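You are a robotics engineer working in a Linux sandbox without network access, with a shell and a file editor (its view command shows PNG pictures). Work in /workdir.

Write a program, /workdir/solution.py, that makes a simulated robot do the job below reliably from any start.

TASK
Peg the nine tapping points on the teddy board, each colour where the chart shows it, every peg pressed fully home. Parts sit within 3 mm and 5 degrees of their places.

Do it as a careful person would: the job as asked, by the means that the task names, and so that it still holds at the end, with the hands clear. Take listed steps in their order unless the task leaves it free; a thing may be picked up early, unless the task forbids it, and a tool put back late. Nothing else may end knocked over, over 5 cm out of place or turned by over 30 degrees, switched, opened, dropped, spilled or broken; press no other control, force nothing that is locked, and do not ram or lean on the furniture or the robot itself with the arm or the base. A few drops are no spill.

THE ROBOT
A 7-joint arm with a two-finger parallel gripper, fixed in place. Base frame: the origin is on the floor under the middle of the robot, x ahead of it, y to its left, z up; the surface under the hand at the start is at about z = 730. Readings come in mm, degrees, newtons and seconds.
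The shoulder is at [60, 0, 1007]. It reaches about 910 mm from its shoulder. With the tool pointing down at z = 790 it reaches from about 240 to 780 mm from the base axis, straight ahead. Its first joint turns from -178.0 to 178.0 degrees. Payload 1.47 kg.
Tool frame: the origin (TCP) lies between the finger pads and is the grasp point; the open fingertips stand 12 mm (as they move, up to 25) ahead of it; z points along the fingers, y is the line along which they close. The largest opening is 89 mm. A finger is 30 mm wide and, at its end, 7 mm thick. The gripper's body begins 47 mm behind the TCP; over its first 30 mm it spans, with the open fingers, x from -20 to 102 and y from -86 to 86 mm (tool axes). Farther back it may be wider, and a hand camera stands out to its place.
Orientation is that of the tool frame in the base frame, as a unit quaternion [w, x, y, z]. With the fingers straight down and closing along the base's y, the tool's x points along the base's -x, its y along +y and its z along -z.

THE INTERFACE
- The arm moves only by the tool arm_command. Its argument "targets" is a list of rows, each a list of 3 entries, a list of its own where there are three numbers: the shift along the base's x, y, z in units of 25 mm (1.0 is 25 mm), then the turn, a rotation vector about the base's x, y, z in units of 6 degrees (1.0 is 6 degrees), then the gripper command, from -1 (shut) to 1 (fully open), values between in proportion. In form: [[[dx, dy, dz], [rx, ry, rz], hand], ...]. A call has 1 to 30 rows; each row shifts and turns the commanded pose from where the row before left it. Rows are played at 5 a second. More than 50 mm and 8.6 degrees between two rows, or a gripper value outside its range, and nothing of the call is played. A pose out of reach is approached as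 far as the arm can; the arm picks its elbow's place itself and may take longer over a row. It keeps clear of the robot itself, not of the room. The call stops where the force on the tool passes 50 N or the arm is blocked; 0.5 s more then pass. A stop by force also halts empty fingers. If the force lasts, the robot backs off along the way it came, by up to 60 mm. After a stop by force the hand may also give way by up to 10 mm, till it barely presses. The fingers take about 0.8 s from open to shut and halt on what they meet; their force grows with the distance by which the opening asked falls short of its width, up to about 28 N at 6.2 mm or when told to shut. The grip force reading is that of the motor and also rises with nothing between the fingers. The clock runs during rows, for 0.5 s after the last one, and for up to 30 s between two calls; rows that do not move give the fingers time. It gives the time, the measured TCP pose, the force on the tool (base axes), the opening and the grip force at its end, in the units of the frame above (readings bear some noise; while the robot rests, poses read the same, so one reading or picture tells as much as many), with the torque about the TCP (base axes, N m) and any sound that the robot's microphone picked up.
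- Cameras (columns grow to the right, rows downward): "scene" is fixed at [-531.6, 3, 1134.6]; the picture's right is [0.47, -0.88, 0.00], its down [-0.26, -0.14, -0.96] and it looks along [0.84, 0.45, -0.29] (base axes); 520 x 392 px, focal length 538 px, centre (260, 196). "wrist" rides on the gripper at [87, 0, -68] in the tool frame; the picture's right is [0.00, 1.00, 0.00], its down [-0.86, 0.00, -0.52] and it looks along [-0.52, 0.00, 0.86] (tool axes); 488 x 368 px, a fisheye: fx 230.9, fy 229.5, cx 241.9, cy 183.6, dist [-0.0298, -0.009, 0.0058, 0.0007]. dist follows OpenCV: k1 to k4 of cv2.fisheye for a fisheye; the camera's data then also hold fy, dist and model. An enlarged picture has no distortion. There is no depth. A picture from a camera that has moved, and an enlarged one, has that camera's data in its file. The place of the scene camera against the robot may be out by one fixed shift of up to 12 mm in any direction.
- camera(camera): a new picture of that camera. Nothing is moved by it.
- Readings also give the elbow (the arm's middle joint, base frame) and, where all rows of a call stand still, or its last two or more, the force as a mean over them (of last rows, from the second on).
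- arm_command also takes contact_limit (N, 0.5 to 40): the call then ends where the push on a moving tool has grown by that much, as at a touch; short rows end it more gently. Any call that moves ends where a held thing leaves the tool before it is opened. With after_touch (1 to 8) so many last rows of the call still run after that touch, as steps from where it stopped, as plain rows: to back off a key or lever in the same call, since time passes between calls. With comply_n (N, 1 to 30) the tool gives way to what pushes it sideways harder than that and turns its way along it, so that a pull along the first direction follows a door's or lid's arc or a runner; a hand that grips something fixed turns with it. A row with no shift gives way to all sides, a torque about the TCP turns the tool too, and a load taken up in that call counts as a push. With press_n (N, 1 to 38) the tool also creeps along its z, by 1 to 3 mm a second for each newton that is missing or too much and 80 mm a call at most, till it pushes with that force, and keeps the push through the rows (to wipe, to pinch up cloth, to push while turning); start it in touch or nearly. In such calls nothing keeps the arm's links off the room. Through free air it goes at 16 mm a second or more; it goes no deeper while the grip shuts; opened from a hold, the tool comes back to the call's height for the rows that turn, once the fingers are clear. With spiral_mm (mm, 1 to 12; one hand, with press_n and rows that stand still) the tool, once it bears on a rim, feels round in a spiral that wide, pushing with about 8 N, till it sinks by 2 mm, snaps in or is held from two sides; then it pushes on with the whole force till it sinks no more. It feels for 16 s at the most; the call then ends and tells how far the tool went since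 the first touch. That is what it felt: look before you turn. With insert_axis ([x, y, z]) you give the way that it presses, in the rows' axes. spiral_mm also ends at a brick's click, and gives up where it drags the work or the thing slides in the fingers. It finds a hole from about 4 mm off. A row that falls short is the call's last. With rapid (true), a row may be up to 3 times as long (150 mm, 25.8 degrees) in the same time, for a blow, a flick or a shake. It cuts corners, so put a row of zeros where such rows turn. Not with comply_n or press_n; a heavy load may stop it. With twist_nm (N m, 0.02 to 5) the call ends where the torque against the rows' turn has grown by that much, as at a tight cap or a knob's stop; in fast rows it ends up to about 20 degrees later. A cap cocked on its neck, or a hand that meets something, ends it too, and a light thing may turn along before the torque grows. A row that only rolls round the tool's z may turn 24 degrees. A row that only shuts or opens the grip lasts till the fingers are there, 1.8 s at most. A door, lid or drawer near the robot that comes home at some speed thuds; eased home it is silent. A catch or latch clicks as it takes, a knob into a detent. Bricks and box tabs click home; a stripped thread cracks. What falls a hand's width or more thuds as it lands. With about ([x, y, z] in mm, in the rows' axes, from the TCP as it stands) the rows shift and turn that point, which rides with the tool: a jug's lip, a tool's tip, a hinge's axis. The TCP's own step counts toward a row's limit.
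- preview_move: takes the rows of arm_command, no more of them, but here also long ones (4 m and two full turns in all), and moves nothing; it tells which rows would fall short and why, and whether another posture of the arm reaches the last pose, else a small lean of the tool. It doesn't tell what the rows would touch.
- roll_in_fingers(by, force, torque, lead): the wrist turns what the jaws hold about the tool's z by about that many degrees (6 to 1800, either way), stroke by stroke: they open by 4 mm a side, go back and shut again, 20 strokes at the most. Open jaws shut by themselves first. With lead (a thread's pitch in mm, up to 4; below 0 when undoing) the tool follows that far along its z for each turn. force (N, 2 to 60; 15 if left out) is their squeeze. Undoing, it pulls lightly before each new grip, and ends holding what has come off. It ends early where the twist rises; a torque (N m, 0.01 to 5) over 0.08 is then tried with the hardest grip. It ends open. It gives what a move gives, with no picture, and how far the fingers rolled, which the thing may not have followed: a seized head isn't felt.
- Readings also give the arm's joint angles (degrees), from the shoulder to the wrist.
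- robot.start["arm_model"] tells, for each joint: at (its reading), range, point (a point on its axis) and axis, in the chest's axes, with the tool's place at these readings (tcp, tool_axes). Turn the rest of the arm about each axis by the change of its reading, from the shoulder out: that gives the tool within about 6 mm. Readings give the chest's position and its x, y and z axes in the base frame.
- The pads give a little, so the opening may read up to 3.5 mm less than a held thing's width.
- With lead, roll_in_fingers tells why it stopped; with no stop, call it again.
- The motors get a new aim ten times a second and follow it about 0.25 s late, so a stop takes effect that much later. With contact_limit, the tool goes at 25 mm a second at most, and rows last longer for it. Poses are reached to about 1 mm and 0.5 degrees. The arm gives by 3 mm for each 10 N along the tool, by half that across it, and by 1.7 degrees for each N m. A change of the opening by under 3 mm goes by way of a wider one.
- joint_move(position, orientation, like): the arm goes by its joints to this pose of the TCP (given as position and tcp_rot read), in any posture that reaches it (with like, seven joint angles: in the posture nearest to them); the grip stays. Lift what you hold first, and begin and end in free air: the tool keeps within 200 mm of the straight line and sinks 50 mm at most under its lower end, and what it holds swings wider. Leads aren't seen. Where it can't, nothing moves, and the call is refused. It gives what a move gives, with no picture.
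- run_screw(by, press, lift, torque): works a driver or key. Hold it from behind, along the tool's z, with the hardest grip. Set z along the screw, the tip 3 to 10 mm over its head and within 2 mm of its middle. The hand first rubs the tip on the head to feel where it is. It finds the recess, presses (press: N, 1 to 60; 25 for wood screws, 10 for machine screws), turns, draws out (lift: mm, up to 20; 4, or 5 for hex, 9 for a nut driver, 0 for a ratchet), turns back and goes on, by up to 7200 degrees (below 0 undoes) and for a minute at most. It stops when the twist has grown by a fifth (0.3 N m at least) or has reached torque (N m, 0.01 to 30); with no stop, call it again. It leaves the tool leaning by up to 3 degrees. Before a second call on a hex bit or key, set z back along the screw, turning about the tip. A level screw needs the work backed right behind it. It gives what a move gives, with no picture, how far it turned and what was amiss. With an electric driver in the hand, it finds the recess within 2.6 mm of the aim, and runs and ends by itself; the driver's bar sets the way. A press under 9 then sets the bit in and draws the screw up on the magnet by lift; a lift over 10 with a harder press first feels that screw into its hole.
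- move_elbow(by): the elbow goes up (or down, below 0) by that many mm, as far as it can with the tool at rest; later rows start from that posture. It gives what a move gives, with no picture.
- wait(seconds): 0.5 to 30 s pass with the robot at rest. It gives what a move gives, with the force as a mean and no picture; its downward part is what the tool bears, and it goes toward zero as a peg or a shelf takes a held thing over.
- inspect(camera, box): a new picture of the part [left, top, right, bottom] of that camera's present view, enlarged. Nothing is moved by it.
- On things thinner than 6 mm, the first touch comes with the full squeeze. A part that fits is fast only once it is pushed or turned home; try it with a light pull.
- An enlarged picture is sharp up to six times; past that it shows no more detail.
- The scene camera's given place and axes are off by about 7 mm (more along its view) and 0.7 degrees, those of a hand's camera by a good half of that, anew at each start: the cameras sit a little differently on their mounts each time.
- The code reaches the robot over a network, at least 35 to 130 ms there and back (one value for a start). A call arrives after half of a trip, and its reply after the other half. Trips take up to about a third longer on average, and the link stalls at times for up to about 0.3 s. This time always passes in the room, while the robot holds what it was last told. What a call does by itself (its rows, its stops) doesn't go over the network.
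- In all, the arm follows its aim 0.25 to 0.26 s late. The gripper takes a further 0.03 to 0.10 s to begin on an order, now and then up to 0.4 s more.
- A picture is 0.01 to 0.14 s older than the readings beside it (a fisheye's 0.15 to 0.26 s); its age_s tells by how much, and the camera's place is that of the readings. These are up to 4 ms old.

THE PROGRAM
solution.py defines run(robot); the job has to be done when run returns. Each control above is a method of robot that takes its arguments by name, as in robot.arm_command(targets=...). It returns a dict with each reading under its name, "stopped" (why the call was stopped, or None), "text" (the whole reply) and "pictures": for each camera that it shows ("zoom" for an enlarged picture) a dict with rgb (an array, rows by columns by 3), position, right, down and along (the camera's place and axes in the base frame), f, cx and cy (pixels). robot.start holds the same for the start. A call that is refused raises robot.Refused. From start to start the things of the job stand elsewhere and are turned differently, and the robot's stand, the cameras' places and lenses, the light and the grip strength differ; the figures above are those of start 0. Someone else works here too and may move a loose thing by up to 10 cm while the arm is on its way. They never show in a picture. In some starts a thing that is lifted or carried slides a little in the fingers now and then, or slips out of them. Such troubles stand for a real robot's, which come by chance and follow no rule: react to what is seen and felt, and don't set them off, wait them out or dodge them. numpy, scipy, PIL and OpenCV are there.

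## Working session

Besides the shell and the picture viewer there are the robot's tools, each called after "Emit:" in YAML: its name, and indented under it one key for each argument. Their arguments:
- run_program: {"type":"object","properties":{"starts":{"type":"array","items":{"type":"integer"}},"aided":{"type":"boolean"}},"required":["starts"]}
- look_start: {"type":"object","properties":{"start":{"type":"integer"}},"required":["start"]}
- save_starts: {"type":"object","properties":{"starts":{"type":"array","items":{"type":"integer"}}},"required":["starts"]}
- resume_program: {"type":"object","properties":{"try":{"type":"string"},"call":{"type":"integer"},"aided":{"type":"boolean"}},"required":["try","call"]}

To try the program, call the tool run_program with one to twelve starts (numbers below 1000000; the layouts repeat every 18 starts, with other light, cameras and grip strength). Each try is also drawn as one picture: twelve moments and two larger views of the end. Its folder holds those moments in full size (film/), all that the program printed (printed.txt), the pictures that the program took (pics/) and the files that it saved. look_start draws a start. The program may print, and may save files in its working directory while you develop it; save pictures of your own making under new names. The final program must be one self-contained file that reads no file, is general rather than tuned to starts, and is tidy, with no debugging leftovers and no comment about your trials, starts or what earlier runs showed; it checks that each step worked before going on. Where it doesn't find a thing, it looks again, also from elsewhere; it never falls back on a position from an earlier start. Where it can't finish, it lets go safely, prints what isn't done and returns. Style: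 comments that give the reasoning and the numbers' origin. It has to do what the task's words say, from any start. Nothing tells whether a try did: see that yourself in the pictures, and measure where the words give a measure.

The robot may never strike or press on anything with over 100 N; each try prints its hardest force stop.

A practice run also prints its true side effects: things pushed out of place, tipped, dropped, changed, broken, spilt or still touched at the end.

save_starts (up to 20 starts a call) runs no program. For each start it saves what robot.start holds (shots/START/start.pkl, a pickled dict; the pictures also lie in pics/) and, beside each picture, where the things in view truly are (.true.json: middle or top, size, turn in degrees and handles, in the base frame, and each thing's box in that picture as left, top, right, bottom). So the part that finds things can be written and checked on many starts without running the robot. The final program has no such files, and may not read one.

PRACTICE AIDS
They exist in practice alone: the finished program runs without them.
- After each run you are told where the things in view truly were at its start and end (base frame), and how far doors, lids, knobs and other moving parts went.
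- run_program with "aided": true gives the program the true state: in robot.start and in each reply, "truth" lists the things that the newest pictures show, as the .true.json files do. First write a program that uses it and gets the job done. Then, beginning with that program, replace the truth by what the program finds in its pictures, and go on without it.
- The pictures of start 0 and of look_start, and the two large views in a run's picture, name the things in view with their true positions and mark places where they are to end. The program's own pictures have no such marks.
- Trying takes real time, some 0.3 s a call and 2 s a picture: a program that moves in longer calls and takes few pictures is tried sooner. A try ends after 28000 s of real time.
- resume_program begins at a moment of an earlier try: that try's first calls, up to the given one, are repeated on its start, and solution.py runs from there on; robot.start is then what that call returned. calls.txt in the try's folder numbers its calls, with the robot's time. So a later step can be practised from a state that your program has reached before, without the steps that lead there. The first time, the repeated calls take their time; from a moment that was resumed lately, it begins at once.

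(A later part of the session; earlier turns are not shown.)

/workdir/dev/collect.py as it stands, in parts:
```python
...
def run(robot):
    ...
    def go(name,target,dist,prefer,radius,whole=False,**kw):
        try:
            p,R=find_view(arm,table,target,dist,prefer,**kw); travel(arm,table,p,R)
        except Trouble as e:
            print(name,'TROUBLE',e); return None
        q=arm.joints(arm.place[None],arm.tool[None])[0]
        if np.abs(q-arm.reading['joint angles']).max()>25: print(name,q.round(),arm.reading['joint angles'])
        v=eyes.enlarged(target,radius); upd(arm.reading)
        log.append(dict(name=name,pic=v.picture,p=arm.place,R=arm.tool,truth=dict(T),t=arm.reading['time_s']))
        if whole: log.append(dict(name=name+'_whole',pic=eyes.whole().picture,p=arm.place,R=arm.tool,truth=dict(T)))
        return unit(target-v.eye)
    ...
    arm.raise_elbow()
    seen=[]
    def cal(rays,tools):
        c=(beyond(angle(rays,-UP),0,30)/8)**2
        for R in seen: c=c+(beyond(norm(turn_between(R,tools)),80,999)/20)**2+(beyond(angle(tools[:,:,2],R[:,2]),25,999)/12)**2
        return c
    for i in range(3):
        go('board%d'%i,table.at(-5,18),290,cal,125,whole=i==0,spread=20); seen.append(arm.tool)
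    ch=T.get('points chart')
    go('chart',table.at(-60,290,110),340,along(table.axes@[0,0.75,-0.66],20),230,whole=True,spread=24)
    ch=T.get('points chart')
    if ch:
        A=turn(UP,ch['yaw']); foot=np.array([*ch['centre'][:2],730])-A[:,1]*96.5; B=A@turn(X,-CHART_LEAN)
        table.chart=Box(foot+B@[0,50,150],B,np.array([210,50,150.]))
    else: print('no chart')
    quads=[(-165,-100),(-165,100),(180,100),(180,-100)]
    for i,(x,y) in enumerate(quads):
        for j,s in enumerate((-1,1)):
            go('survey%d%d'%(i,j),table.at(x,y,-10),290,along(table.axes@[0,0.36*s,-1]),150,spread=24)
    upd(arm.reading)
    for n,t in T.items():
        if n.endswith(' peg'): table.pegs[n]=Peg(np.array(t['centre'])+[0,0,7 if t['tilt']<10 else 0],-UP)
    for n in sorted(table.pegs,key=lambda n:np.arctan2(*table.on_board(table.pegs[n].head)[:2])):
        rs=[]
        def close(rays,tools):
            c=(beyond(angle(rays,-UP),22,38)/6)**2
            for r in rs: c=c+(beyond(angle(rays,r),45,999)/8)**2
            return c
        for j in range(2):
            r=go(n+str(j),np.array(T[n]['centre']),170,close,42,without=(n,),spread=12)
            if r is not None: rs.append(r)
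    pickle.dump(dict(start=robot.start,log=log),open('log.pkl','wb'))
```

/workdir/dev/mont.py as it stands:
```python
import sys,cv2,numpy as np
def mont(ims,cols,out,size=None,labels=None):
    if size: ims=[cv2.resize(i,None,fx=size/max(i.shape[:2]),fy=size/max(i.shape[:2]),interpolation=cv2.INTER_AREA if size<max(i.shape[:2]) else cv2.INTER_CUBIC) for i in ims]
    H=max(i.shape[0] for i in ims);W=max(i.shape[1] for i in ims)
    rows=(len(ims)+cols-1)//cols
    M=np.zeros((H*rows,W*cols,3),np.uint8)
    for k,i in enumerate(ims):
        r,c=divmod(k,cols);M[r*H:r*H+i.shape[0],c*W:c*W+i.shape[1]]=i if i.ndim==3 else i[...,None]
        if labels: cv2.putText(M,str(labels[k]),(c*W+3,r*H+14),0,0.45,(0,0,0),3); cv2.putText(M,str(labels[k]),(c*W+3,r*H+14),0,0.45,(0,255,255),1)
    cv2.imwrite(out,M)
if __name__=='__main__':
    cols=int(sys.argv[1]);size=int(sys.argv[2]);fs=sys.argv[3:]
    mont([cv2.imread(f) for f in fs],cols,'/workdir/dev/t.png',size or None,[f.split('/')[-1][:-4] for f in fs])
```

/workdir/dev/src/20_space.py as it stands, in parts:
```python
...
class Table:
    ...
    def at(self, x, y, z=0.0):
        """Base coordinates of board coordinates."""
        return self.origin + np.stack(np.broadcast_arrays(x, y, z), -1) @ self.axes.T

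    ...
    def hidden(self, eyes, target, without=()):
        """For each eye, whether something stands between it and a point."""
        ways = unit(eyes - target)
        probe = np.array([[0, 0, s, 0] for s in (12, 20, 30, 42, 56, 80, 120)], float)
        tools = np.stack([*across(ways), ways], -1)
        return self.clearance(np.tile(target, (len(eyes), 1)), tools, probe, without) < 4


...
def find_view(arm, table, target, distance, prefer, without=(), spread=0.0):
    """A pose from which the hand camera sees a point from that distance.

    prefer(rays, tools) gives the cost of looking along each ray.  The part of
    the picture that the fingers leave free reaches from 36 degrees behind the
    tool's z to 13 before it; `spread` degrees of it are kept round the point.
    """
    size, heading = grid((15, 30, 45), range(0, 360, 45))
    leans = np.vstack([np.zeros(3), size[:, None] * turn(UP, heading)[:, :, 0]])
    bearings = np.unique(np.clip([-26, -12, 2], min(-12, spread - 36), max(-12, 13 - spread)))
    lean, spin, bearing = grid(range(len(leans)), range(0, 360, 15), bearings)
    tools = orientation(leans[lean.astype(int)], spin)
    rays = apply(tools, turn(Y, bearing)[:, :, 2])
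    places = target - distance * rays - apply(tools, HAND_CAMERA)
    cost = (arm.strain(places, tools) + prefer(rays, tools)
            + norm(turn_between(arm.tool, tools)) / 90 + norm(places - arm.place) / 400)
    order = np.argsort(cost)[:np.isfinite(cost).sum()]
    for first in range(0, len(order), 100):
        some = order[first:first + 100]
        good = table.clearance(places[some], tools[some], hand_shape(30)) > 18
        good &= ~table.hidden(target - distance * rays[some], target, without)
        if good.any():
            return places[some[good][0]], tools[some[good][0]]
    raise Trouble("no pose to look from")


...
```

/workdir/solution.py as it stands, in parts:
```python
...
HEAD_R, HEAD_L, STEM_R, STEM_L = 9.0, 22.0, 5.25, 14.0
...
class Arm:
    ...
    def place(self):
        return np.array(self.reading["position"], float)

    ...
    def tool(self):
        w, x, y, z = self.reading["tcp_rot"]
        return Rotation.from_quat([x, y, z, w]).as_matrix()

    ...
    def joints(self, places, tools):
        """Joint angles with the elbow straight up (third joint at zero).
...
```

View /workdir/dev/t.png

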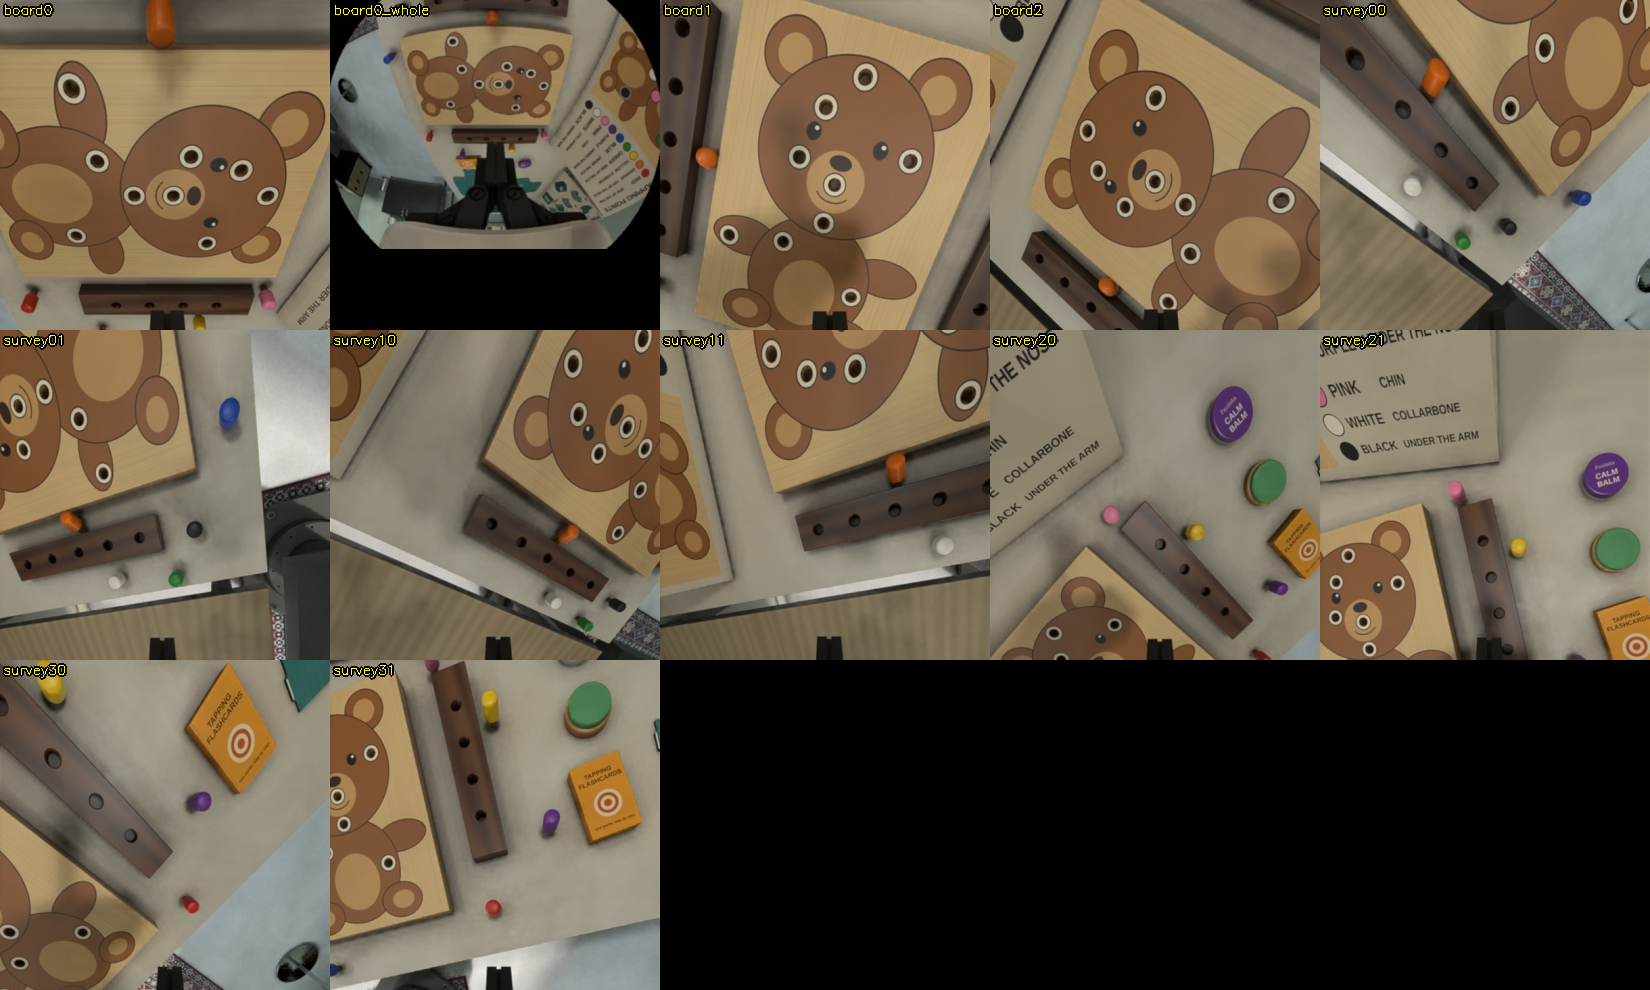

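```bash
cd /workdir; python3 - <<'E'
import sys,pickle,re; sys.path.insert(0,'dev')
from mont import mont
ims=[];lab=[]
for s,pat in ((13,'orange|white|black'),(16,'white|black|blue'),(11,'black|purple|yellow')):
    for e in pickle.load(open(f'runs/008_start{s}/log.pkl','rb'))['log']:
        if re.search(pat,e['name']): ims.append(e['pic']['rgb'][:,:,::-1]);lab.append(f"{s} {e['name']}")
mont(ims,6,'dev/t.png',270,lab)
for e in pickle.load(open(f'runs/008_start11/log.pkl','rb'))['log']: print(e['name'],e.get('t'),e['truth']['yellow peg']['centre'],e['truth']['yellow peg']['tilt'],e['p'],end=' | ') if 'survey' in e['name'] or 'board' in e['name'] else 0
E
```

```text
board0 3.0 [567.0, 509.0, 748.0] 0 [296.2 579.1 961.3] | board0_whole None [567.0, 509.0, 748.0] 0 [296.2 579.1 961.3] | board1 6.7 [567.0, 509.0, 748.0] 0 [387.  532.3 960.1] | board2 10.1 [567.0, 509.0, 748.0] 0 [337.9 469.6 937.1] | survey00 12.6 [567.0, 509.0, 748.0] 0 [127.7 479.  956.2] | survey01 15.6 [567.0, 509.0, 748.0] 0 [120.  429.2 951.6] | survey10 19.2 [567.0, 509.0, 748.0] 0 [178.  635.2 963.3] | survey11 22.9 [567.0, 509.0, 748.0] 0 [119.1 627.4 951.4] | survey20 25.9 [567.0, 509.0, 748.0] 0 [477.3 598.9 950.1] | survey21 27.9 [567.0, 509.0, 748.0] 0 [523.5 524.1 918.7] | survey30 30.8 [567.0, 509.0, 748.0] 0 [470.4 481.6 954.4] | survey31 33.6 [567.0, 509.0, 748.0] 0 [520.7 325.9 918.6] | 
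```

View /workdir/dev/t.png

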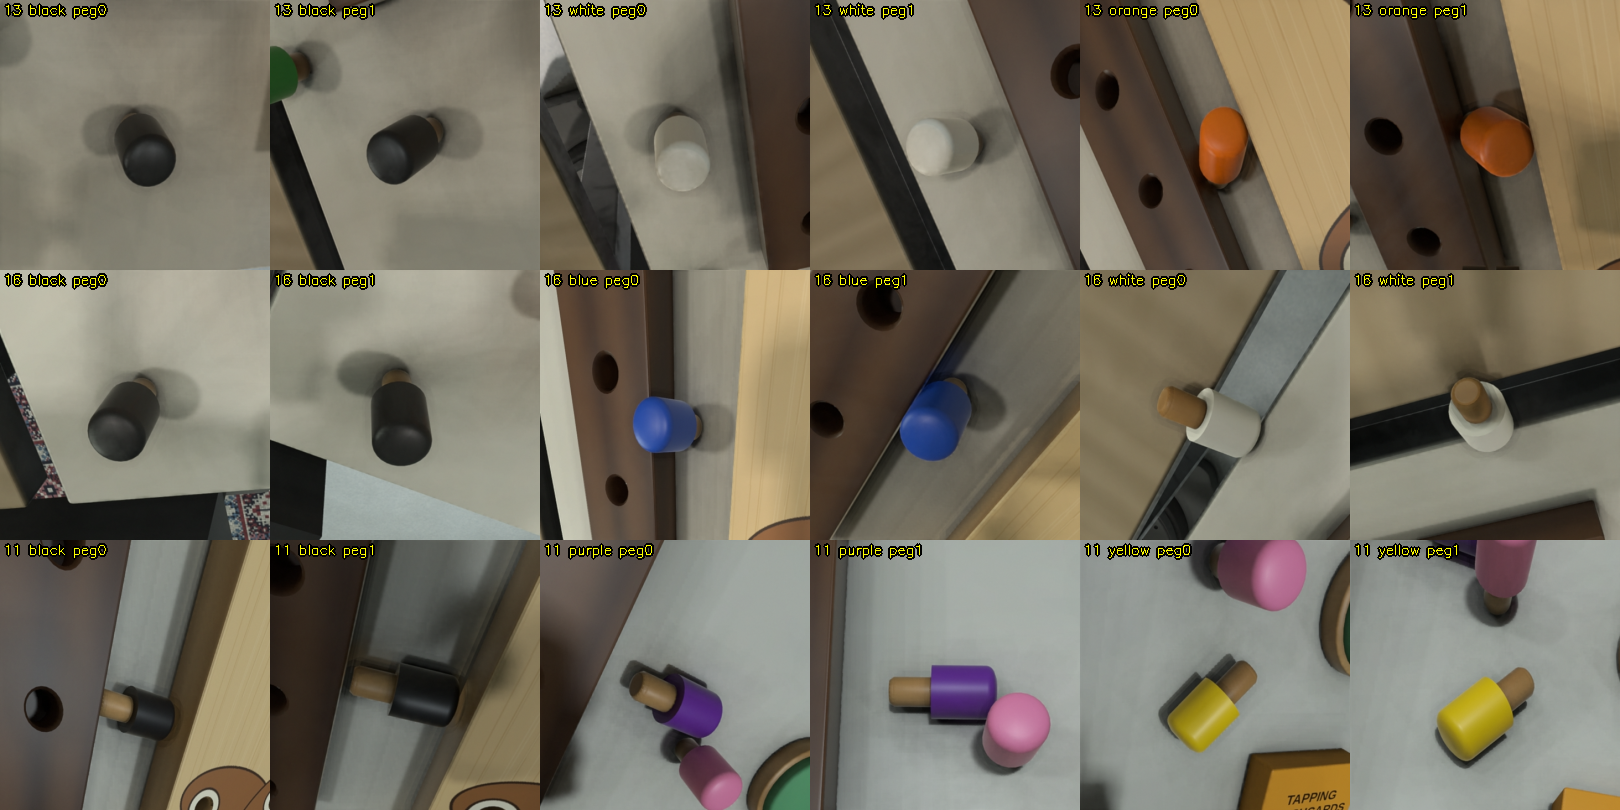

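```bash
cd /workdir; python3 - <<'E'
s=open('dev/src/20_space.py').read()
s=s.replace("""        good &= ~table.hidden(target - distance * rays[some], target, without)
""","""        if target[2] < table.origin[2] + HEAD_L + STEM_L:      # nothing hides a high point
            good &= ~table.hidden(target - distance * rays[some], target, without)
""")
open('dev/src/20_space.py','w').write(s)
s=open('dev/collect.py').read()
s=s.replace("""        q=arm.joints(arm.place[None],arm.tool[None])[0]
        if np.abs(q-arm.reading['joint angles']).max()>25: print(name,q.round(),arm.reading['joint angles'])
""","""        if abs(arm.reading['joint angles'][2])>30:
            q0=arm.reading['joint angles']; t0=arm.reading['time_s']; p0=arm.place
            arm.reading=robot.move_elbow(by=150); drift.append((name,q0,arm.reading['joint angles'],arm.reading['time_s']-t0,arm.place-p0))
""").replace("log=[]","log=[]; drift=[]").replace("log=log)","log=log,drift=drift)").replace("else: print('no chart')","")
s=s.replace("""    ch=T.get('points chart')
    if ch:""","""    ch=T.get('points chart',dict(centre=table.at(20,330),yaw=table.yaw+5))
    if ch:""")
open('dev/collect.py','w').write(s)
E
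cat dev/src/{00,10,20,30}*.py dev/collect.py > solution.py
```

```text
(no output)
```

Emit:
run_program:
  starts: [0,1,3,4,5,7,8,10,14,15,17,29]
  aided: true

```text
start 0: the program ran to its end; ended at 79 s after 63 calls; force stops 0; side effects: none; picture: runs/009_start0/film.png
truly, at the start (base frame, mm): teddy board middle [250.0, 510.0, 743.0], turned 0.0 degrees; red peg middle [503.0, 687.0, 748.0], turned 106.0 degrees; orange peg middle [80.0, 341.0, 748.0], turned 132.0 degrees; yellow peg middle [478.0, 342.0, 748.0], turned -150.0 degrees; green peg middle [27.0, 449.0, 748.0], turned 104.0 degrees; blue peg middle [61.0, 387.0, 748.0], turned 91.0 degrees; purple peg middle [386.0, 562.0, 748.0], turned 161.0 degrees; pink peg middle [514.0, 583.0, 748.0], turned 178.0 degrees; white peg middle [62.0, 683.0, 748.0], turned -72.0 degrees; black peg middle [122.0, 698.0, 748.0], turned -164.0 degrees; peg strip middle [78.0, 530.0, 740.0], turned 0.0 degrees
truly, at the end (base frame, mm): teddy board middle [250.0, 510.0, 743.0], turned 0.0 degrees; red peg middle [503.0, 687.0, 748.0], turned 106.0 degrees; orange peg middle [80.0, 341.0, 748.0], turned 132.0 degrees; yellow peg middle [478.0, 342.0, 748.0], turned -150.0 degrees; green peg middle [27.0, 449.0, 748.0], turned 104.0 degrees; blue peg middle [61.0, 387.0, 748.0], turned 91.0 degrees; purple peg middle [386.0, 562.0, 748.0], turned 161.0 degrees; pink peg middle [514.0, 583.0, 748.0], turned 178.0 degrees; white peg middle [62.0, 683.0, 748.0], turned -72.0 degrees; black peg middle [122.0, 698.0, 748.0], turned -164.0 degrees; flashcards middle [565.0, 445.0, 738.0], turned 6.0 degrees; peg strip middle [422.0, 530.0, 740.0], turned 0.0 degrees; pocket pad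 middle [570.0, 550.0, 739.0], turned 180.0 degrees; mailer left inner wall middle [671.0, 463.0, 731.0], turned to 0.0 degrees (shut 90.0, open 0.0); mailer left wall top middle [705.0, 463.0, 731.0], turned to 0.0 degrees (shut 90.0, open 0.0); balm tin middle [575.0, 635.0, 739.0], turned 0.0 degrees
truly, parts that move: mailer left inner wall turns from 90 (shut) to 0 (open) degrees: 0 at the start, 0 to 0 on the way, 0 at the end; mailer left front ear turns from 90 (shut) to 0 (open) degrees: -0 at the start, -0 to -0 on the way, -0 at the end; mailer left outer wall turns from 90 (shut) to 0 (open) degrees: 0 at the start, 0 to 0 on the way, 0 at the end; mailer left lid wing turns from 90 (shut) to 0 (open) degrees: 0 at the start, 0 to 0 on the way, 0 at the end; mailer left wall top turns from 90 (shut) to 0 (open) degrees: 0 at the start, 0 to 0 on the way, 0 at the end

start 1: the program ran to its end; ended at 85 s after 65 calls; force stops 0; side effects: none; picture: runs/009_start1/film.png
truly, at the start (base frame, mm): teddy board middle [710.0, 100.0, 743.0], turned -90.0 degrees; red peg middle [632.0, -157.0, 748.0], turned -97.0 degrees; orange peg middle [548.0, 286.0, 748.0], turned 36.0 degrees; yellow peg middle [702.0, -44.0, 753.0], turned -172.0 degrees; green peg middle [578.0, 245.0, 748.0], turned 112.0 degrees; blue peg middle [654.0, 237.0, 748.0], turned -15.0 degrees; purple peg middle [597.0, -47.0, 748.0], turned 72.0 degrees; pink peg middle [546.0, -55.0, 748.0], turned -129.0 degrees; white peg middle [649.0, 325.0, 748.0], turned -138.0 degrees; black peg middle [860.0, 242.0, 748.0], turned -95.0 degrees
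truly, at the end (base frame, mm): teddy board middle [710.0, 100.0, 743.0], turned -90.0 degrees; red peg middle [632.0, -157.0, 748.0], turned -97.0 degrees; orange peg middle [548.0, 286.0, 748.0], turned 36.0 degrees; yellow peg middle [702.0, -44.0, 753.0], turned -172.0 degrees; green peg middle [578.0, 245.0, 748.0], turned 112.0 degrees; blue peg middle [654.0, 237.0, 748.0], turned -15.0 degrees; purple peg middle [597.0, -47.0, 748.0], turned 72.0 degrees; pink peg middle [546.0, -55.0, 748.0], turned -129.0 degrees; white peg middle [649.0, 325.0, 748.0], turned -138.0 degrees; black peg middle [860.0, 242.0, 748.0], turned -95.0 degrees; flashcards middle [645.0, -215.0, 738.0], turned -84.0 degrees; peg strip middle [730.0, -72.0, 740.0], turned -90.0 degrees; pocket pad middle [750.0, -220.0, 739.0], turned 90.0 degrees; mailer left inner wall middle [663.0, -321.0, 731.0], turned to 0.0 degrees (shut 90.0, open 0.0); balm tin middle [835.0, -225.0, 739.0], turned -90.0 degrees; mailer left outer wall middle [663.0, -390.0, 731.0], turned to 0.0 degrees (shut 90.0, open 0.0)
truly, parts that move: mailer left inner wall turns from 90 (shut) to 0 (open) degrees: 0 at the start, 0 to 0 on the way, 0 at the end; mailer left wall top turns from 90 (shut) to 0 (open) degrees: 0 at the start, 0 to 0 on the way, 0 at the end; mailer left front ear turns from 90 (shut) to 0 (open) degrees: -0 at the start, -0 to -0 on the way, -0 at the end; mailer left outer wall turns from 90 (shut) to 0 (open) degrees: 0 at the start, 0 to 0 on the way, 0 at the end

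start 3: the program ran to its end; ended at 82 s after 74 calls; force stops 0; side effects: none; picture: runs/009_start3/film.png
truly, at the start (base frame, mm): teddy board middle [250.0, 460.0, 743.0], turned 0.0 degrees; red peg middle [494.0, 407.0, 748.0], turned -136.0 degrees; orange peg middle [50.0, 316.0, 748.0], turned 169.0 degrees; yellow peg middle [471.0, 374.0, 739.0], turned 85.0 degrees; green peg middle [103.0, 623.0, 748.0], turned 142.0 degrees; blue peg middle [115.0, 429.0, 748.0], turned -103.0 degrees; purple peg middle [491.0, 640.0, 748.0], turned 26.0 degrees; pink peg middle [497.0, 491.0, 748.0], turned 37.0 degrees; white peg middle [24.0, 409.0, 748.0], turned 69.0 degrees; black peg middle [25.0, 540.0, 748.0], turned 137.0 degrees; peg strip middle [409.0, 489.0, 740.0], turned -1.0 degrees; flashcards middle [565.0, 395.0, 738.0], turned 6.0 degrees; pocket pad middle [570.0, 500.0, 739.0], turned -180.0 degrees; mailer left inner wall middle [671.0, 413.0, 731.0], turned to 0.0 degrees (shut 90.0, open 0.0); balm tin middle [575.0, 585.0, 739.0], turned 0.0 degrees; mailer left wall top middle [705.0, 413.0, 731.0], turned to 0.0 degrees (shut 90.0, open 0.0)
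truly, at the end (base frame, mm): teddy board middle [250.0, 460.0, 743.0], turned 0.0 degrees; red peg middle [494.0, 407.0, 748.0], turned -136.0 degrees; orange peg middle [50.0, 316.0, 748.0], turned 169.0 degrees; yellow peg middle [471.0, 374.0, 739.0], turned 85.0 degrees; green peg middle [103.0, 623.0, 748.0], turned 142.0 degrees; blue peg middle [115.0, 429.0, 748.0], turned -103.0 degrees; purple peg middle [491.0, 640.0, 748.0], turned 26.0 degrees; pink peg middle [497.0, 491.0, 748.0], turned 37.0 degrees; white peg middle [24.0, 409.0, 748.0], turned 69.0 degrees; black peg middle [25.0, 540.0, 748.0], turned 137.0 degrees; flashcards middle [565.0, 395.0, 738.0], turned 6.0 degrees; mailer left inner wall middle [671.0, 413.0, 731.0], turned to 0.0 degrees (shut 90.0, open 0.0); mailer left front ear middle [748.0, 321.0, 731.0], turned to -0.0 degrees (shut 90.0, open 0.0); mailer left wall top middle [705.0, 413.0, 731.0], turned to 0.0 degrees (shut 90.0, open 0.0); pocket pad middle [570.0, 500.0, 739.0], turned -180.0 degrees; peg strip middle [409.0, 489.0, 740.0], turned -1.0 degrees
truly, parts that move: mailer left inner wall turns from 90 (shut) to 0 (open) degrees: 0 at the start, 0 to 0 on the way, 0 at the end; mailer left wall top turns from 90 (shut) to 0 (open) degrees: 0 at the start, 0 to 0 on the way, 0 at the end; mailer left front ear turns from 90 (shut) to 0 (open) degrees: -0 at the start, -0 to -0 on the way, -0 at the end

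start 4: the program ran to its end; ended at 82 s after 67 calls; force stops 0; side effects: none; picture: runs/009_start4/film.png
truly, at the start (base frame, mm): teddy board middle [460.0, 250.0, 743.0], turned -90.0 degrees; red peg middle [407.0, 17.0, 748.0], turned 110.0 degrees; orange peg middle [305.0, 406.0, 748.0], turned 0.0 degrees; yellow peg middle [609.0, -9.0, 748.0], turned 175.0 degrees; green peg middle [570.0, 422.0, 754.0], turned 90.0 degrees; blue peg middle [439.0, 385.0, 748.0], turned -5.0 degrees; purple peg middle [559.0, 21.0, 748.0], turned -67.0 degrees; pink peg middle [462.0, -8.0, 748.0], turned 176.0 degrees; white peg middle [463.0, 473.0, 748.0], turned -131.0 degrees; black peg middle [653.0, 418.0, 748.0], turned 128.0 degrees; flashcards middle [395.0, -65.0, 738.0], turned -84.0 degrees; peg strip middle [480.0, 78.0, 740.0], turned -90.0 degrees; pocket pad middle [500.0, -70.0, 739.0], turned 90.0 degrees; mailer left inner wall middle [413.0, -171.0, 731.0], turned to 0.0 degrees (shut 90.0, open 0.0); balm tin middle [585.0, -75.0, 739.0], turned -90.0 degrees; mailer left wall top middle [413.0, -205.0, 731.0], turned to 0.0 degrees (shut 90.0, open 0.0)
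truly, at the end (base frame, mm): teddy board middle [460.0, 250.0, 743.0], turned -90.0 degrees; red peg middle [407.0, 17.0, 748.0], turned 110.0 degrees; orange peg middle [305.0, 406.0, 748.0], turned 0.0 degrees; yellow peg middle [609.0, -9.0, 748.0], turned 175.0 degrees; green peg middle [570.0, 422.0, 754.0], turned 90.0 degrees; blue peg middle [439.0, 385.0, 748.0], turned -5.0 degrees; purple peg middle [559.0, 21.0, 748.0], turned -67.0 degrees; pink peg middle [462.0, -8.0, 748.0], turned 176.0 degrees; white peg middle [463.0, 473.0, 748.0], turned -131.0 degrees; black peg middle [653.0, 418.0, 748.0], turned 128.0 degrees; peg strip middle [480.0, 78.0, 740.0], turned -90.0 degrees; flashcards middle [395.0, -65.0, 738.0], turned -84.0 degrees; pocket pad middle [500.0, -70.0, 739.0], turned 90.0 degrees; mailer left inner wall middle [413.0, -171.0, 731.0], turned to 0.0 degrees (shut 90.0, open 0.0); balm tin middle [585.0, -75.0, 739.0], turned -90.0 degrees; mailer left wall top middle [413.0, -205.0, 731.0], turned to 0.0 degrees (shut 90.0, open 0.0)
truly, parts that move: mailer left inner wall turns from 90 (shut) to 0 (open) degrees: 0 at the start, 0 to 0 on the way, 0 at the end; mailer left wall top turns from 90 (shut) to 0 (open) degrees: 0 at the start, 0 to 0 on the way, 0 at the end

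start 5: the program ran to its end; ended at 82 s after 67 calls; force stops 0; side effects: none; picture: runs/009_start5/film.png
truly, at the start (base frame, mm): teddy board middle [250.0, 460.0, 743.0], turned 0.0 degrees; red peg middle [499.0, 564.0, 748.0], turned 80.0 degrees; orange peg middle [98.0, 332.0, 748.0], turned 91.0 degrees; yellow peg middle [483.0, 624.0, 748.0], turned 32.0 degrees; green peg middle [38.0, 485.0, 748.0], turned -68.0 degrees; blue peg middle [106.0, 415.0, 753.0], turned -84.0 degrees; purple peg middle [401.0, 622.0, 748.0], turned 21.0 degrees; pink peg middle [503.0, 472.0, 748.0], turned 134.0 degrees; white peg middle [96.0, 293.0, 748.0], turned 165.0 degrees; black peg middle [50.0, 631.0, 748.0], turned -23.0 degrees; peg strip middle [78.0, 480.0, 740.0], turned 0.0 degrees; peg strip middle [422.0, 480.0, 740.0], turned 0.0 degrees
truly, at the end (base frame, mm): teddy board middle [250.0, 460.0, 743.0], turned 0.0 degrees; red peg middle [499.0, 564.0, 748.0], turned 80.0 degrees; orange peg middle [98.0, 332.0, 748.0], turned 91.0 degrees; yellow peg middle [483.0, 624.0, 748.0], turned 32.0 degrees; green peg middle [38.0, 485.0, 748.0], turned -68.0 degrees; blue peg middle [106.0, 415.0, 753.0], turned -84.0 degrees; purple peg middle [401.0, 622.0, 748.0], turned 21.0 degrees; pink peg middle [503.0, 472.0, 748.0], turned 134.0 degrees; white peg middle [96.0, 293.0, 748.0], turned 165.0 degrees; black peg middle [50.0, 631.0, 748.0], turned -23.0 degrees; pocket pad middle [570.0, 500.0, 739.0], turned 180.0 degrees; flashcards middle [565.0, 395.0, 738.0], turned 6.0 degrees; peg strip middle [422.0, 480.0, 740.0], turned 0.0 degrees; balm tin middle [575.0, 585.0, 739.0], turned 0.0 degrees; mailer left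 inner wall middle [671.0, 413.0, 731.0], turned to 0.0 degrees (shut 90.0, open 0.0); mailer left wall top middle [705.0, 413.0, 731.0], turned to 0.0 degrees (shut 90.0, open 0.0)
truly, parts that move: mailer left inner wall turns from 90 (shut) to 0 (open) degrees: 0 at the start, 0 to 0 on the way, 0 at the end; mailer left wall top turns from 90 (shut) to 0 (open) degrees: 0 at the start, 0 to 0 on the way, 0 at the end

start 7: the program ran to its end; ended at 82 s after 64 calls; force stops 0; side effects: none; picture: runs/009_start7/film.png
truly, at the start (base frame, mm): teddy board middle [502.0, 361.0, 743.0], turned -45.0 degrees; red peg middle [501.0, 119.0, 748.0], turned 174.0 degrees; orange peg middle [465.0, 523.0, 748.0], turned 121.0 degrees; yellow peg middle [772.0, 306.0, 748.0], turned -11.0 degrees; green peg middle [261.0, 344.0, 748.0], turned -179.0 degrees; blue peg middle [498.0, 581.0, 748.0], turned -55.0 degrees; purple peg middle [552.0, 132.0, 748.0], turned 54.0 degrees; pink peg middle [717.0, 241.0, 748.0], turned -12.0 degrees; white peg middle [386.0, 565.0, 748.0], turned -84.0 degrees; black peg middle [321.0, 290.0, 748.0], turned 84.0 degrees; peg strip middle [638.0, 253.0, 740.0], turned -45.0 degrees; flashcards middle [679.0, 92.0, 738.0], turned -39.0 degrees
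truly, at the end (base frame, mm): teddy board middle [502.0, 361.0, 743.0], turned -45.0 degrees; red peg middle [501.0, 119.0, 748.0], turned 174.0 degrees; orange peg middle [465.0, 523.0, 748.0], turned 121.0 degrees; yellow peg middle [772.0, 306.0, 748.0], turned -11.0 degrees; green peg middle [261.0, 344.0, 748.0], turned -179.0 degrees; blue peg middle [498.0, 581.0, 748.0], turned -55.0 degrees; purple peg middle [552.0, 132.0, 748.0], turned 54.0 degrees; pink peg middle [717.0, 241.0, 748.0], turned -12.0 degrees; white peg middle [386.0, 565.0, 748.0], turned -84.0 degrees; black peg middle [321.0, 290.0, 748.0], turned 84.0 degrees; flashcards middle [679.0, 92.0, 738.0], turned -39.0 degrees; peg strip middle [638.0, 253.0, 740.0], turned -45.0 degrees; mailer left inner wall middle [766.0, 30.0, 731.0], turned to 0.0 degrees (shut 90.0, open 0.0); pocket pad middle [757.0, 163.0, 739.0], turned 135.0 degrees; mailer left front ear middle [756.0, -89.0, 731.0], turned to -0.0 degrees (shut 90.0, open 0.0); mailer left outer wall middle [815.0, -19.0, 731.0], turned to 0.0 degrees (shut 90.0, open 0.0)
truly, parts that move: mailer left inner wall turns from 90 (shut) to 0 (open) degrees: 0 at the start, 0 to 0 on the way, 0 at the end; mailer left back ear turns from 90 (shut) to 0 (open) degrees: 0 at the start, 0 to 0 on the way, 0 at the end; mailer left outer wall turns from 90 (shut) to 0 (open) degrees: 0 at the start, 0 to 0 on the way, 0 at the end; mailer left front ear turns from 90 (shut) to 0 (open) degrees: -0 at the start, -0 to -0 on the way, -0 at the end

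start 8: the program ran to its end; ended at 80 s after 65 calls; force stops 0; side effects: none; picture: runs/009_start8/film.png
truly, at the start (base frame, mm): teddy board middle [300.0, 510.0, 743.0], turned 0.0 degrees; red peg middle [544.0, 589.0, 748.0], turned 164.0 degrees; orange peg middle [125.0, 328.0, 748.0], turned 8.0 degrees; yellow peg middle [529.0, 637.0, 748.0], turned -134.0 degrees; green peg middle [216.0, 689.0, 748.0], turned -122.0 degrees; blue peg middle [163.0, 562.0, 748.0], turned -58.0 degrees; purple peg middle [444.0, 644.0, 753.0], turned 166.0 degrees; pink peg middle [542.0, 513.0, 748.0], turned 87.0 degrees; white peg middle [144.0, 669.0, 748.0], turned -92.0 degrees; black peg middle [89.0, 546.0, 748.0], turned 54.0 degrees; peg strip middle [128.0, 530.0, 740.0], turned 0.0 degrees
truly, at the end (base frame, mm): teddy board middle [300.0, 510.0, 743.0], turned 0.0 degrees; red peg middle [544.0, 589.0, 748.0], turned 164.0 degrees; orange peg middle [125.0, 328.0, 748.0], turned 8.0 degrees; yellow peg middle [529.0, 637.0, 748.0], turned -134.0 degrees; green peg middle [216.0, 689.0, 748.0], turned -122.0 degrees; blue peg middle [163.0, 562.0, 748.0], turned -58.0 degrees; purple peg middle [444.0, 644.0, 753.0], turned 166.0 degrees; pink peg middle [542.0, 513.0, 748.0], turned 87.0 degrees; white peg middle [144.0, 669.0, 748.0], turned -92.0 degrees; black peg middle [89.0, 546.0, 748.0], turned 54.0 degrees; peg strip middle [472.0, 530.0, 740.0], turned 0.0 degrees; flashcards middle [615.0, 445.0, 738.0], turned 6.0 degrees; pocket pad middle [620.0, 550.0, 739.0], turned 180.0 degrees; balm tin middle [625.0, 635.0, 739.0], turned 0.0 degrees; mailer left inner wall middle [721.0, 463.0, 731.0], turned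 to 0.0 degrees (shut 90.0, open 0.0); mailer left wall top middle [755.0, 463.0, 731.0], turned to 0.0 degrees (shut 90.0, open 0.0)
truly, parts that move: mailer left inner wall turns from 90 (shut) to 0 (open) degrees: 0 at the start, 0 to 0 on the way, 0 at the end; mailer left wall top turns from 90 (shut) to 0 (open) degrees: 0 at the start, 0 to 0 on the way, 0 at the end; mailer left front ear turns from 90 (shut) to 0 (open) degrees: -0 at the start, -0 to -0 on the way, -0 at the end

start 10: the program ran to its end; ended at 82 s after 70 calls; force stops 0; side effects: none; picture: runs/009_start10/film.png
truly, at the start (base frame, mm): teddy board middle [410.0, -450.0, 743.0], turned -90.0 degrees; red peg middle [453.0, -687.0, 748.0], turned 19.0 degrees; orange peg middle [414.0, -258.0, 754.0], turned 56.0 degrees; yellow peg middle [380.0, -587.0, 748.0], turned 88.0 degrees; green peg middle [508.0, -311.0, 748.0], turned -102.0 degrees; blue peg middle [237.0, -300.0, 748.0], turned -166.0 degrees; purple peg middle [346.0, -588.0, 748.0], turned 107.0 degrees; pink peg middle [280.0, -626.0, 748.0], turned 6.0 degrees; white peg middle [332.0, -301.0, 748.0], turned -61.0 degrees; black peg middle [253.0, -232.0, 748.0], turned -30.0 degrees; peg strip middle [505.0, -259.0, 740.0], turned -91.0 degrees
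truly, at the end (base frame, mm): teddy board middle [410.0, -450.0, 743.0], turned -90.0 degrees; red peg middle [453.0, -687.0, 748.0], turned 19.0 degrees; orange peg middle [414.0, -258.0, 754.0], turned 56.0 degrees; yellow peg middle [380.0, -587.0, 748.0], turned 88.0 degrees; green peg middle [508.0, -311.0, 748.0], turned -102.0 degrees; blue peg middle [237.0, -300.0, 748.0], turned -166.0 degrees; purple peg middle [346.0, -588.0, 748.0], turned 107.0 degrees; pink peg middle [280.0, -626.0, 748.0], turned 6.0 degrees; white peg middle [332.0, -301.0, 748.0], turned -61.0 degrees; black peg middle [253.0, -232.0, 748.0], turned -30.0 degrees; peg strip middle [430.0, -622.0, 740.0], turned -90.0 degrees; flashcards middle [345.0, -765.0, 738.0], turned -84.0 degrees; pocket pad middle [450.0, -770.0, 739.0], turned 90.0 degrees; mailer left inner wall middle [363.0, -871.0, 731.0], turned to 0.0 degrees (shut 90.0, open 0.0); balm tin middle [535.0, -775.0, 739.0], turned -90.0 degrees; mailer left front ear middle [272.0, -947.0, 731.0], turned to -0.0 degrees (shut 90.0, open 0.0)
truly, parts that move: mailer left inner wall turns from 90 (shut) to 0 (open) degrees: 0 at the start, 0 to 0 on the way, 0 at the end; mailer left wall top turns from 90 (shut) to 0 (open) degrees: 0 at the start, 0 to 0 on the way, 0 at the end; mailer left outer wall turns from 90 (shut) to 0 (open) degrees: 0 at the start, 0 to 0 on the way, 0 at the end; mailer left front ear turns from 90 (shut) to 0 (open) degrees: -0 at the start, -0 to -0 on the way, -0 at the end

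start 14: the program ran to its end; ended at 83 s after 66 calls; force stops 0; side effects: none; picture: runs/009_start14/film.png
truly, at the start (base frame, mm): teddy board middle [300.0, 510.0, 743.0], turned 0.0 degrees; red peg middle [558.0, 657.0, 748.0], turned 111.0 degrees; orange peg middle [110.0, 716.0, 748.0], turned -4.0 degrees; yellow peg middle [497.0, 369.0, 748.0], turned -84.0 degrees; green peg middle [82.0, 529.0, 739.0], turned -89.0 degrees; blue peg middle [123.0, 343.0, 748.0], turned -22.0 degrees; purple peg middle [462.0, 703.0, 748.0], turned 69.0 degrees; pink peg middle [433.0, 329.0, 748.0], turned 83.0 degrees; white peg middle [88.0, 572.0, 748.0], turned 152.0 degrees; black peg middle [138.0, 670.0, 748.0], turned 131.0 degrees; peg strip middle [134.0, 525.0, 740.0], turned 3.0 degrees
truly, at the end (base frame, mm): teddy board middle [300.0, 510.0, 743.0], turned 0.0 degrees; red peg middle [558.0, 657.0, 748.0], turned 111.0 degrees; orange peg middle [110.0, 716.0, 748.0], turned -4.0 degrees; yellow peg middle [497.0, 369.0, 748.0], turned -84.0 degrees; green peg middle [82.0, 529.0, 739.0], turned -89.0 degrees; blue peg middle [123.0, 343.0, 748.0], turned -22.0 degrees; purple peg middle [462.0, 703.0, 748.0], turned 69.0 degrees; pink peg middle [433.0, 329.0, 748.0], turned 83.0 degrees; white peg middle [88.0, 572.0, 748.0], turned 152.0 degrees; black peg middle [138.0, 670.0, 748.0], turned 131.0 degrees; peg strip middle [472.0, 530.0, 740.0], turned 0.0 degrees; flashcards middle [615.0, 445.0, 738.0], turned 6.0 degrees; pocket pad middle [620.0, 550.0, 739.0], turned 180.0 degrees; mailer left inner wall middle [721.0, 463.0, 731.0], turned to 0.0 degrees (shut 90.0, open 0.0); peg strip middle [134.0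, 525.0, 740.0], turned 3.0 degrees; mailer left wall top middle [755.0, 463.0, 731.0], turned to 0.0 degrees (shut 90.0, open 0.0)
truly, parts that move: mailer left inner wall turns from 90 (shut) to 0 (open) degrees: 0 at the start, 0 to 0 on the way, 0 at the end; mailer left wall top turns from 90 (shut) to 0 (open) degrees: 0 at the start, 0 to 0 on the way, 0 at the end

start 15: the program ran to its end; ended at 83 s after 71 calls; force stops 0; side effects: none; picture: runs/009_start15/film.png
truly, at the start (base frame, mm): teddy board middle [337.0, 489.0, 743.0], turned 0.0 degrees; red peg middle [472.0, 413.0, 748.0], turned 95.0 degrees; orange peg middle [382.0, 666.0, 748.0], turned 94.0 degrees; yellow peg middle [589.0, 477.0, 748.0], turned 109.0 degrees; green peg middle [180.0, 376.0, 748.0], turned 100.0 degrees; blue peg middle [126.0, 636.0, 748.0], turned 152.0 degrees; purple peg middle [584.0, 522.0, 748.0], turned 137.0 degrees; pink peg middle [476.0, 539.0, 748.0], turned 177.0 degrees; white peg middle [227.0, 678.0, 748.0], turned -103.0 degrees; black peg middle [443.0, 680.0, 748.0], turned -27.0 degrees
truly, at the end (base frame, mm): teddy board middle [337.0, 489.0, 743.0], turned 0.0 degrees; red peg middle [472.0, 413.0, 748.0], turned 95.0 degrees; orange peg middle [382.0, 666.0, 748.0], turned 94.0 degrees; yellow peg middle [589.0, 477.0, 748.0], turned 109.0 degrees; green peg middle [180.0, 376.0, 748.0], turned 100.0 degrees; blue peg middle [126.0, 636.0, 748.0], turned 152.0 degrees; purple peg middle [584.0, 522.0, 748.0], turned 137.0 degrees; pink peg middle [476.0, 539.0, 748.0], turned 177.0 degrees; white peg middle [227.0, 678.0, 748.0], turned -103.0 degrees; black peg middle [443.0, 680.0, 748.0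], turned -27.0 degrees; peg strip middle [522.0, 530.0, 740.0], turned 0.0 degrees; flashcards middle [665.0, 445.0, 738.0], turned 6.0 degrees; pocket pad middle [670.0, 550.0, 739.0], turned 180.0 degrees; peg strip middle [178.0, 530.0, 740.0], turned 0.0 degrees; balm tin middle [675.0, 635.0, 739.0], turned 0.0 degrees; mailer left inner wall middle [771.0, 463.0, 731.0], turned to 0.0 degrees (shut 90.0, open 0.0)
truly, parts that move: mailer left inner wall turns from 90 (shut) to 0 (open) degrees: 0 at the start, 0 to 0 on the way, 0 at the end; mailer left wall top turns from 90 (shut) to 0 (open) degrees: 0 at the start, 0 to 0 on the way, 0 at the end; mailer left front ear turns from 90 (shut) to 0 (open) degrees: -0 at the start, -0 to -0 on the way, -0 at the end

start 17: the program ran to its end; ended at 78 s after 66 calls; force stops 0; side effects: none; picture: runs/009_start17/film.png
truly, at the start (base frame, mm): teddy board middle [350.0, 460.0, 743.0], turned 0.0 degrees; red peg middle [601.0, 535.0, 748.0], turned 26.0 degrees; orange peg middle [137.0, 574.0, 748.0], turned -23.0 degrees; yellow peg middle [485.0, 528.0, 748.0], turned 123.0 degrees; green peg middle [326.0, 283.0, 748.0], turned 167.0 degrees; blue peg middle [215.0, 456.0, 748.0], turned -154.0 degrees; purple peg middle [486.0, 466.0, 748.0], turned -116.0 degrees; pink peg middle [590.0, 506.0, 739.0], turned -82.0 degrees; white peg middle [192.0, 300.0, 748.0], turned -127.0 degrees; black peg middle [122.0, 635.0, 748.0], turned 123.0 degrees; peg strip middle [530.0, 490.0, 740.0], turned 2.0 degrees; flashcards middle [665.0, 395.0, 738.0], turned 6.0 degrees
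truly, at the end (base frame, mm): teddy board middle [350.0, 460.0, 743.0], turned 0.0 degrees; red peg middle [601.0, 535.0, 748.0], turned 26.0 degrees; orange peg middle [137.0, 574.0, 748.0], turned -23.0 degrees; yellow peg middle [485.0, 528.0, 748.0], turned 123.0 degrees; green peg middle [326.0, 283.0, 748.0], turned 167.0 degrees; blue peg middle [215.0, 456.0, 748.0], turned -154.0 degrees; purple peg middle [486.0, 466.0, 748.0], turned -116.0 degrees; pink peg middle [643.0, 476.0, 739.0], turned -137.0 degrees; white peg middle [192.0, 300.0, 748.0], turned -127.0 degrees; black peg middle [122.0, 635.0, 748.0], turned 123.0 degrees; peg strip middle [530.0, 490.0, 740.0], turned 2.0 degrees; flashcards middle [665.0, 395.0, 738.0], turned 6.0 degrees; pocket pad middle [670.0, 500.0, 739.0], turned 180.0 degrees; balm tin middle [675.0, 585.0, 739.0], turned 0.0 degrees; mailer left inner wall middle [771.0, 413.0, 731.0], turned to 0.0 degrees (shut 90.0, open 0.0); mailer left wall top middle [805.0, 413.0, 731.0], turned to 0.0 degrees (shut 90.0, open 0.0)
truly, parts that move: mailer left inner wall turns from 90 (shut) to 0 (open) degrees: 0 at the start, 0 to 0 on the way, 0 at the end; mailer left wall top turns from 90 (shut) to 0 (open) degrees: 0 at the start, 0 to 0 on the way, 0 at the end

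start 29: the program ran to its end; ended at 82 s after 65 calls; force stops 0; side effects: none; picture: runs/009_start29/film.png
truly, at the start (base frame, mm): teddy board middle [350.0, 560.0, 743.0], turned 0.0 degrees; red peg middle [508.0, 406.0, 748.0], turned -149.0 degrees; orange peg middle [186.0, 402.0, 748.0], turned 160.0 degrees; yellow peg middle [567.0, 509.0, 748.0], turned -132.0 degrees; green peg middle [216.0, 740.0, 748.0], turned 62.0 degrees; blue peg middle [126.0, 644.0, 748.0], turned -139.0 degrees; purple peg middle [575.0, 617.0, 739.0], turned -91.0 degrees; pink peg middle [596.0, 599.0, 748.0], turned -108.0 degrees; white peg middle [126.0, 389.0, 748.0], turned 166.0 degrees; black peg middle [221.0, 542.0, 739.0], turned 90.0 degrees; peg strip middle [517.0, 587.0, 740.0], turned 0.0 degrees; flashcards middle [665.0, 495.0, 738.0], turned 6.0 degrees; peg strip middle [178.0, 580.0, 740.0], turned 0.0 degrees
truly, at the end (base frame, mm): teddy board middle [350.0, 560.0, 743.0], turned 0.0 degrees; red peg middle [508.0, 406.0, 748.0], turned -149.0 degrees; orange peg middle [186.0, 402.0, 748.0], turned 160.0 degrees; yellow peg middle [567.0, 509.0, 748.0], turned -132.0 degrees; green peg middle [216.0, 740.0, 748.0], turned 62.0 degrees; blue peg middle [126.0, 644.0, 748.0], turned -139.0 degrees; purple peg middle [575.0, 617.0, 739.0], turned -91.0 degrees; pink peg middle [596.0, 599.0, 748.0], turned -108.0 degrees; white peg middle [126.0, 389.0, 748.0], turned 166.0 degrees; black peg middle [221.0, 542.0, 739.0], turned 90.0 degrees; flashcards middle [665.0, 495.0, 738.0], turned 6.0 degrees; peg strip middle [517.0, 587.0, 740.0], turned 0.0 degrees; pocket pad middle [670.0, 600.0, 739.0], turned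 -180.0 degrees; mailer left inner wall middle [771.0, 513.0, 731.0], turned to 0.0 degrees (shut 90.0, open 0.0); mailer left wall top middle [805.0, 513.0, 731.0], turned to 0.0 degrees (shut 90.0, open 0.0); balm tin middle [675.0, 685.0, 739.0], turned 0.0 degrees
truly, parts that move: mailer left inner wall turns from 90 (shut) to 0 (open) degrees: 0 at the start, 0 to 0 on the way, 0 at the end; mailer left wall top turns from 90 (shut) to 0 (open) degrees: 0 at the start, 0 to 0 on the way, 0 at the end; mailer left outer wall turns from 90 (shut) to 0 (open) degrees: 0 at the start, 0 to 0 on the way, 0 at the end
```

```bash
cd /workdir; python3 - <<'E'
import sys,pickle,re,glob; sys.path.insert(0,'dev')
from mont import mont
ims=[];lab=[]
for d in sorted(glob.glob('runs/009*')):
    D=pickle.load(open(d+'/log.pkl','rb'))
    for e in D['log']:
        if e['name']=='chart': ims.append(e['pic']['rgb'][:,:,::-1]);lab.append(d[9:])
    if d.endswith(('t10','t14')):
        for x in D['drift'][:3]: print(x)
mont(ims,6,'dev/t.png',270,lab)
E
```

```text
('survey01', [-41.8, -46.6, -43.8, 161.4, -1.4, 48.6, -61.6], [-56.1, -39.0, -28.8, 160.8, 15.4, 50.0, -74.7], 1.1000000000000014, array([ 0.4, -1. ,  0.3]))
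('survey10', [-46.5, 17.2, 30.3, 99.3, -22.8, 74.4, 36.3], [-46.5, 17.2, 30.3, 99.4, -22.7, 74.4, 36.2], 0.8999999999999986, array([-0.3, -0.1,  0. ]))
('orange peg1', [-66.0, -14.9, 41.1, 157.7, -41.5, 26.5, 11.9], [-66.0, -14.9, 41.1, 157.7, -41.5, 26.5, 11.9], 0.9000000000000057, array([-0.1, -0.1, -0.1]))
('board0', [108.1, 17.4, -36.7, 101.4, -4.4, 60.1, -105.0], [108.1, 17.3, -36.7, 101.4, -4.4, 60.1, -105.0], 0.8999999999999999, array([-0.2, -0.1,  0. ]))
('board1', [93.6, 20.3, -44.9, 100.1, 31.9, 67.2, -67.4], [78.7, 16.7, -26.9, 100.7, 24.9, 64.5, -63.0], 1.200000000000001, array([0. , 0.1, 0.2]))
('green peg0', [62.5, 16.2, 31.7, 121.9, -31.5, 49.6, -4.9], [62.5, 16.2, 31.7, 121.9, -31.4, 49.5, -4.9], 0.9000000000000057, array([ 0. , -0.1,  0.1]))
```

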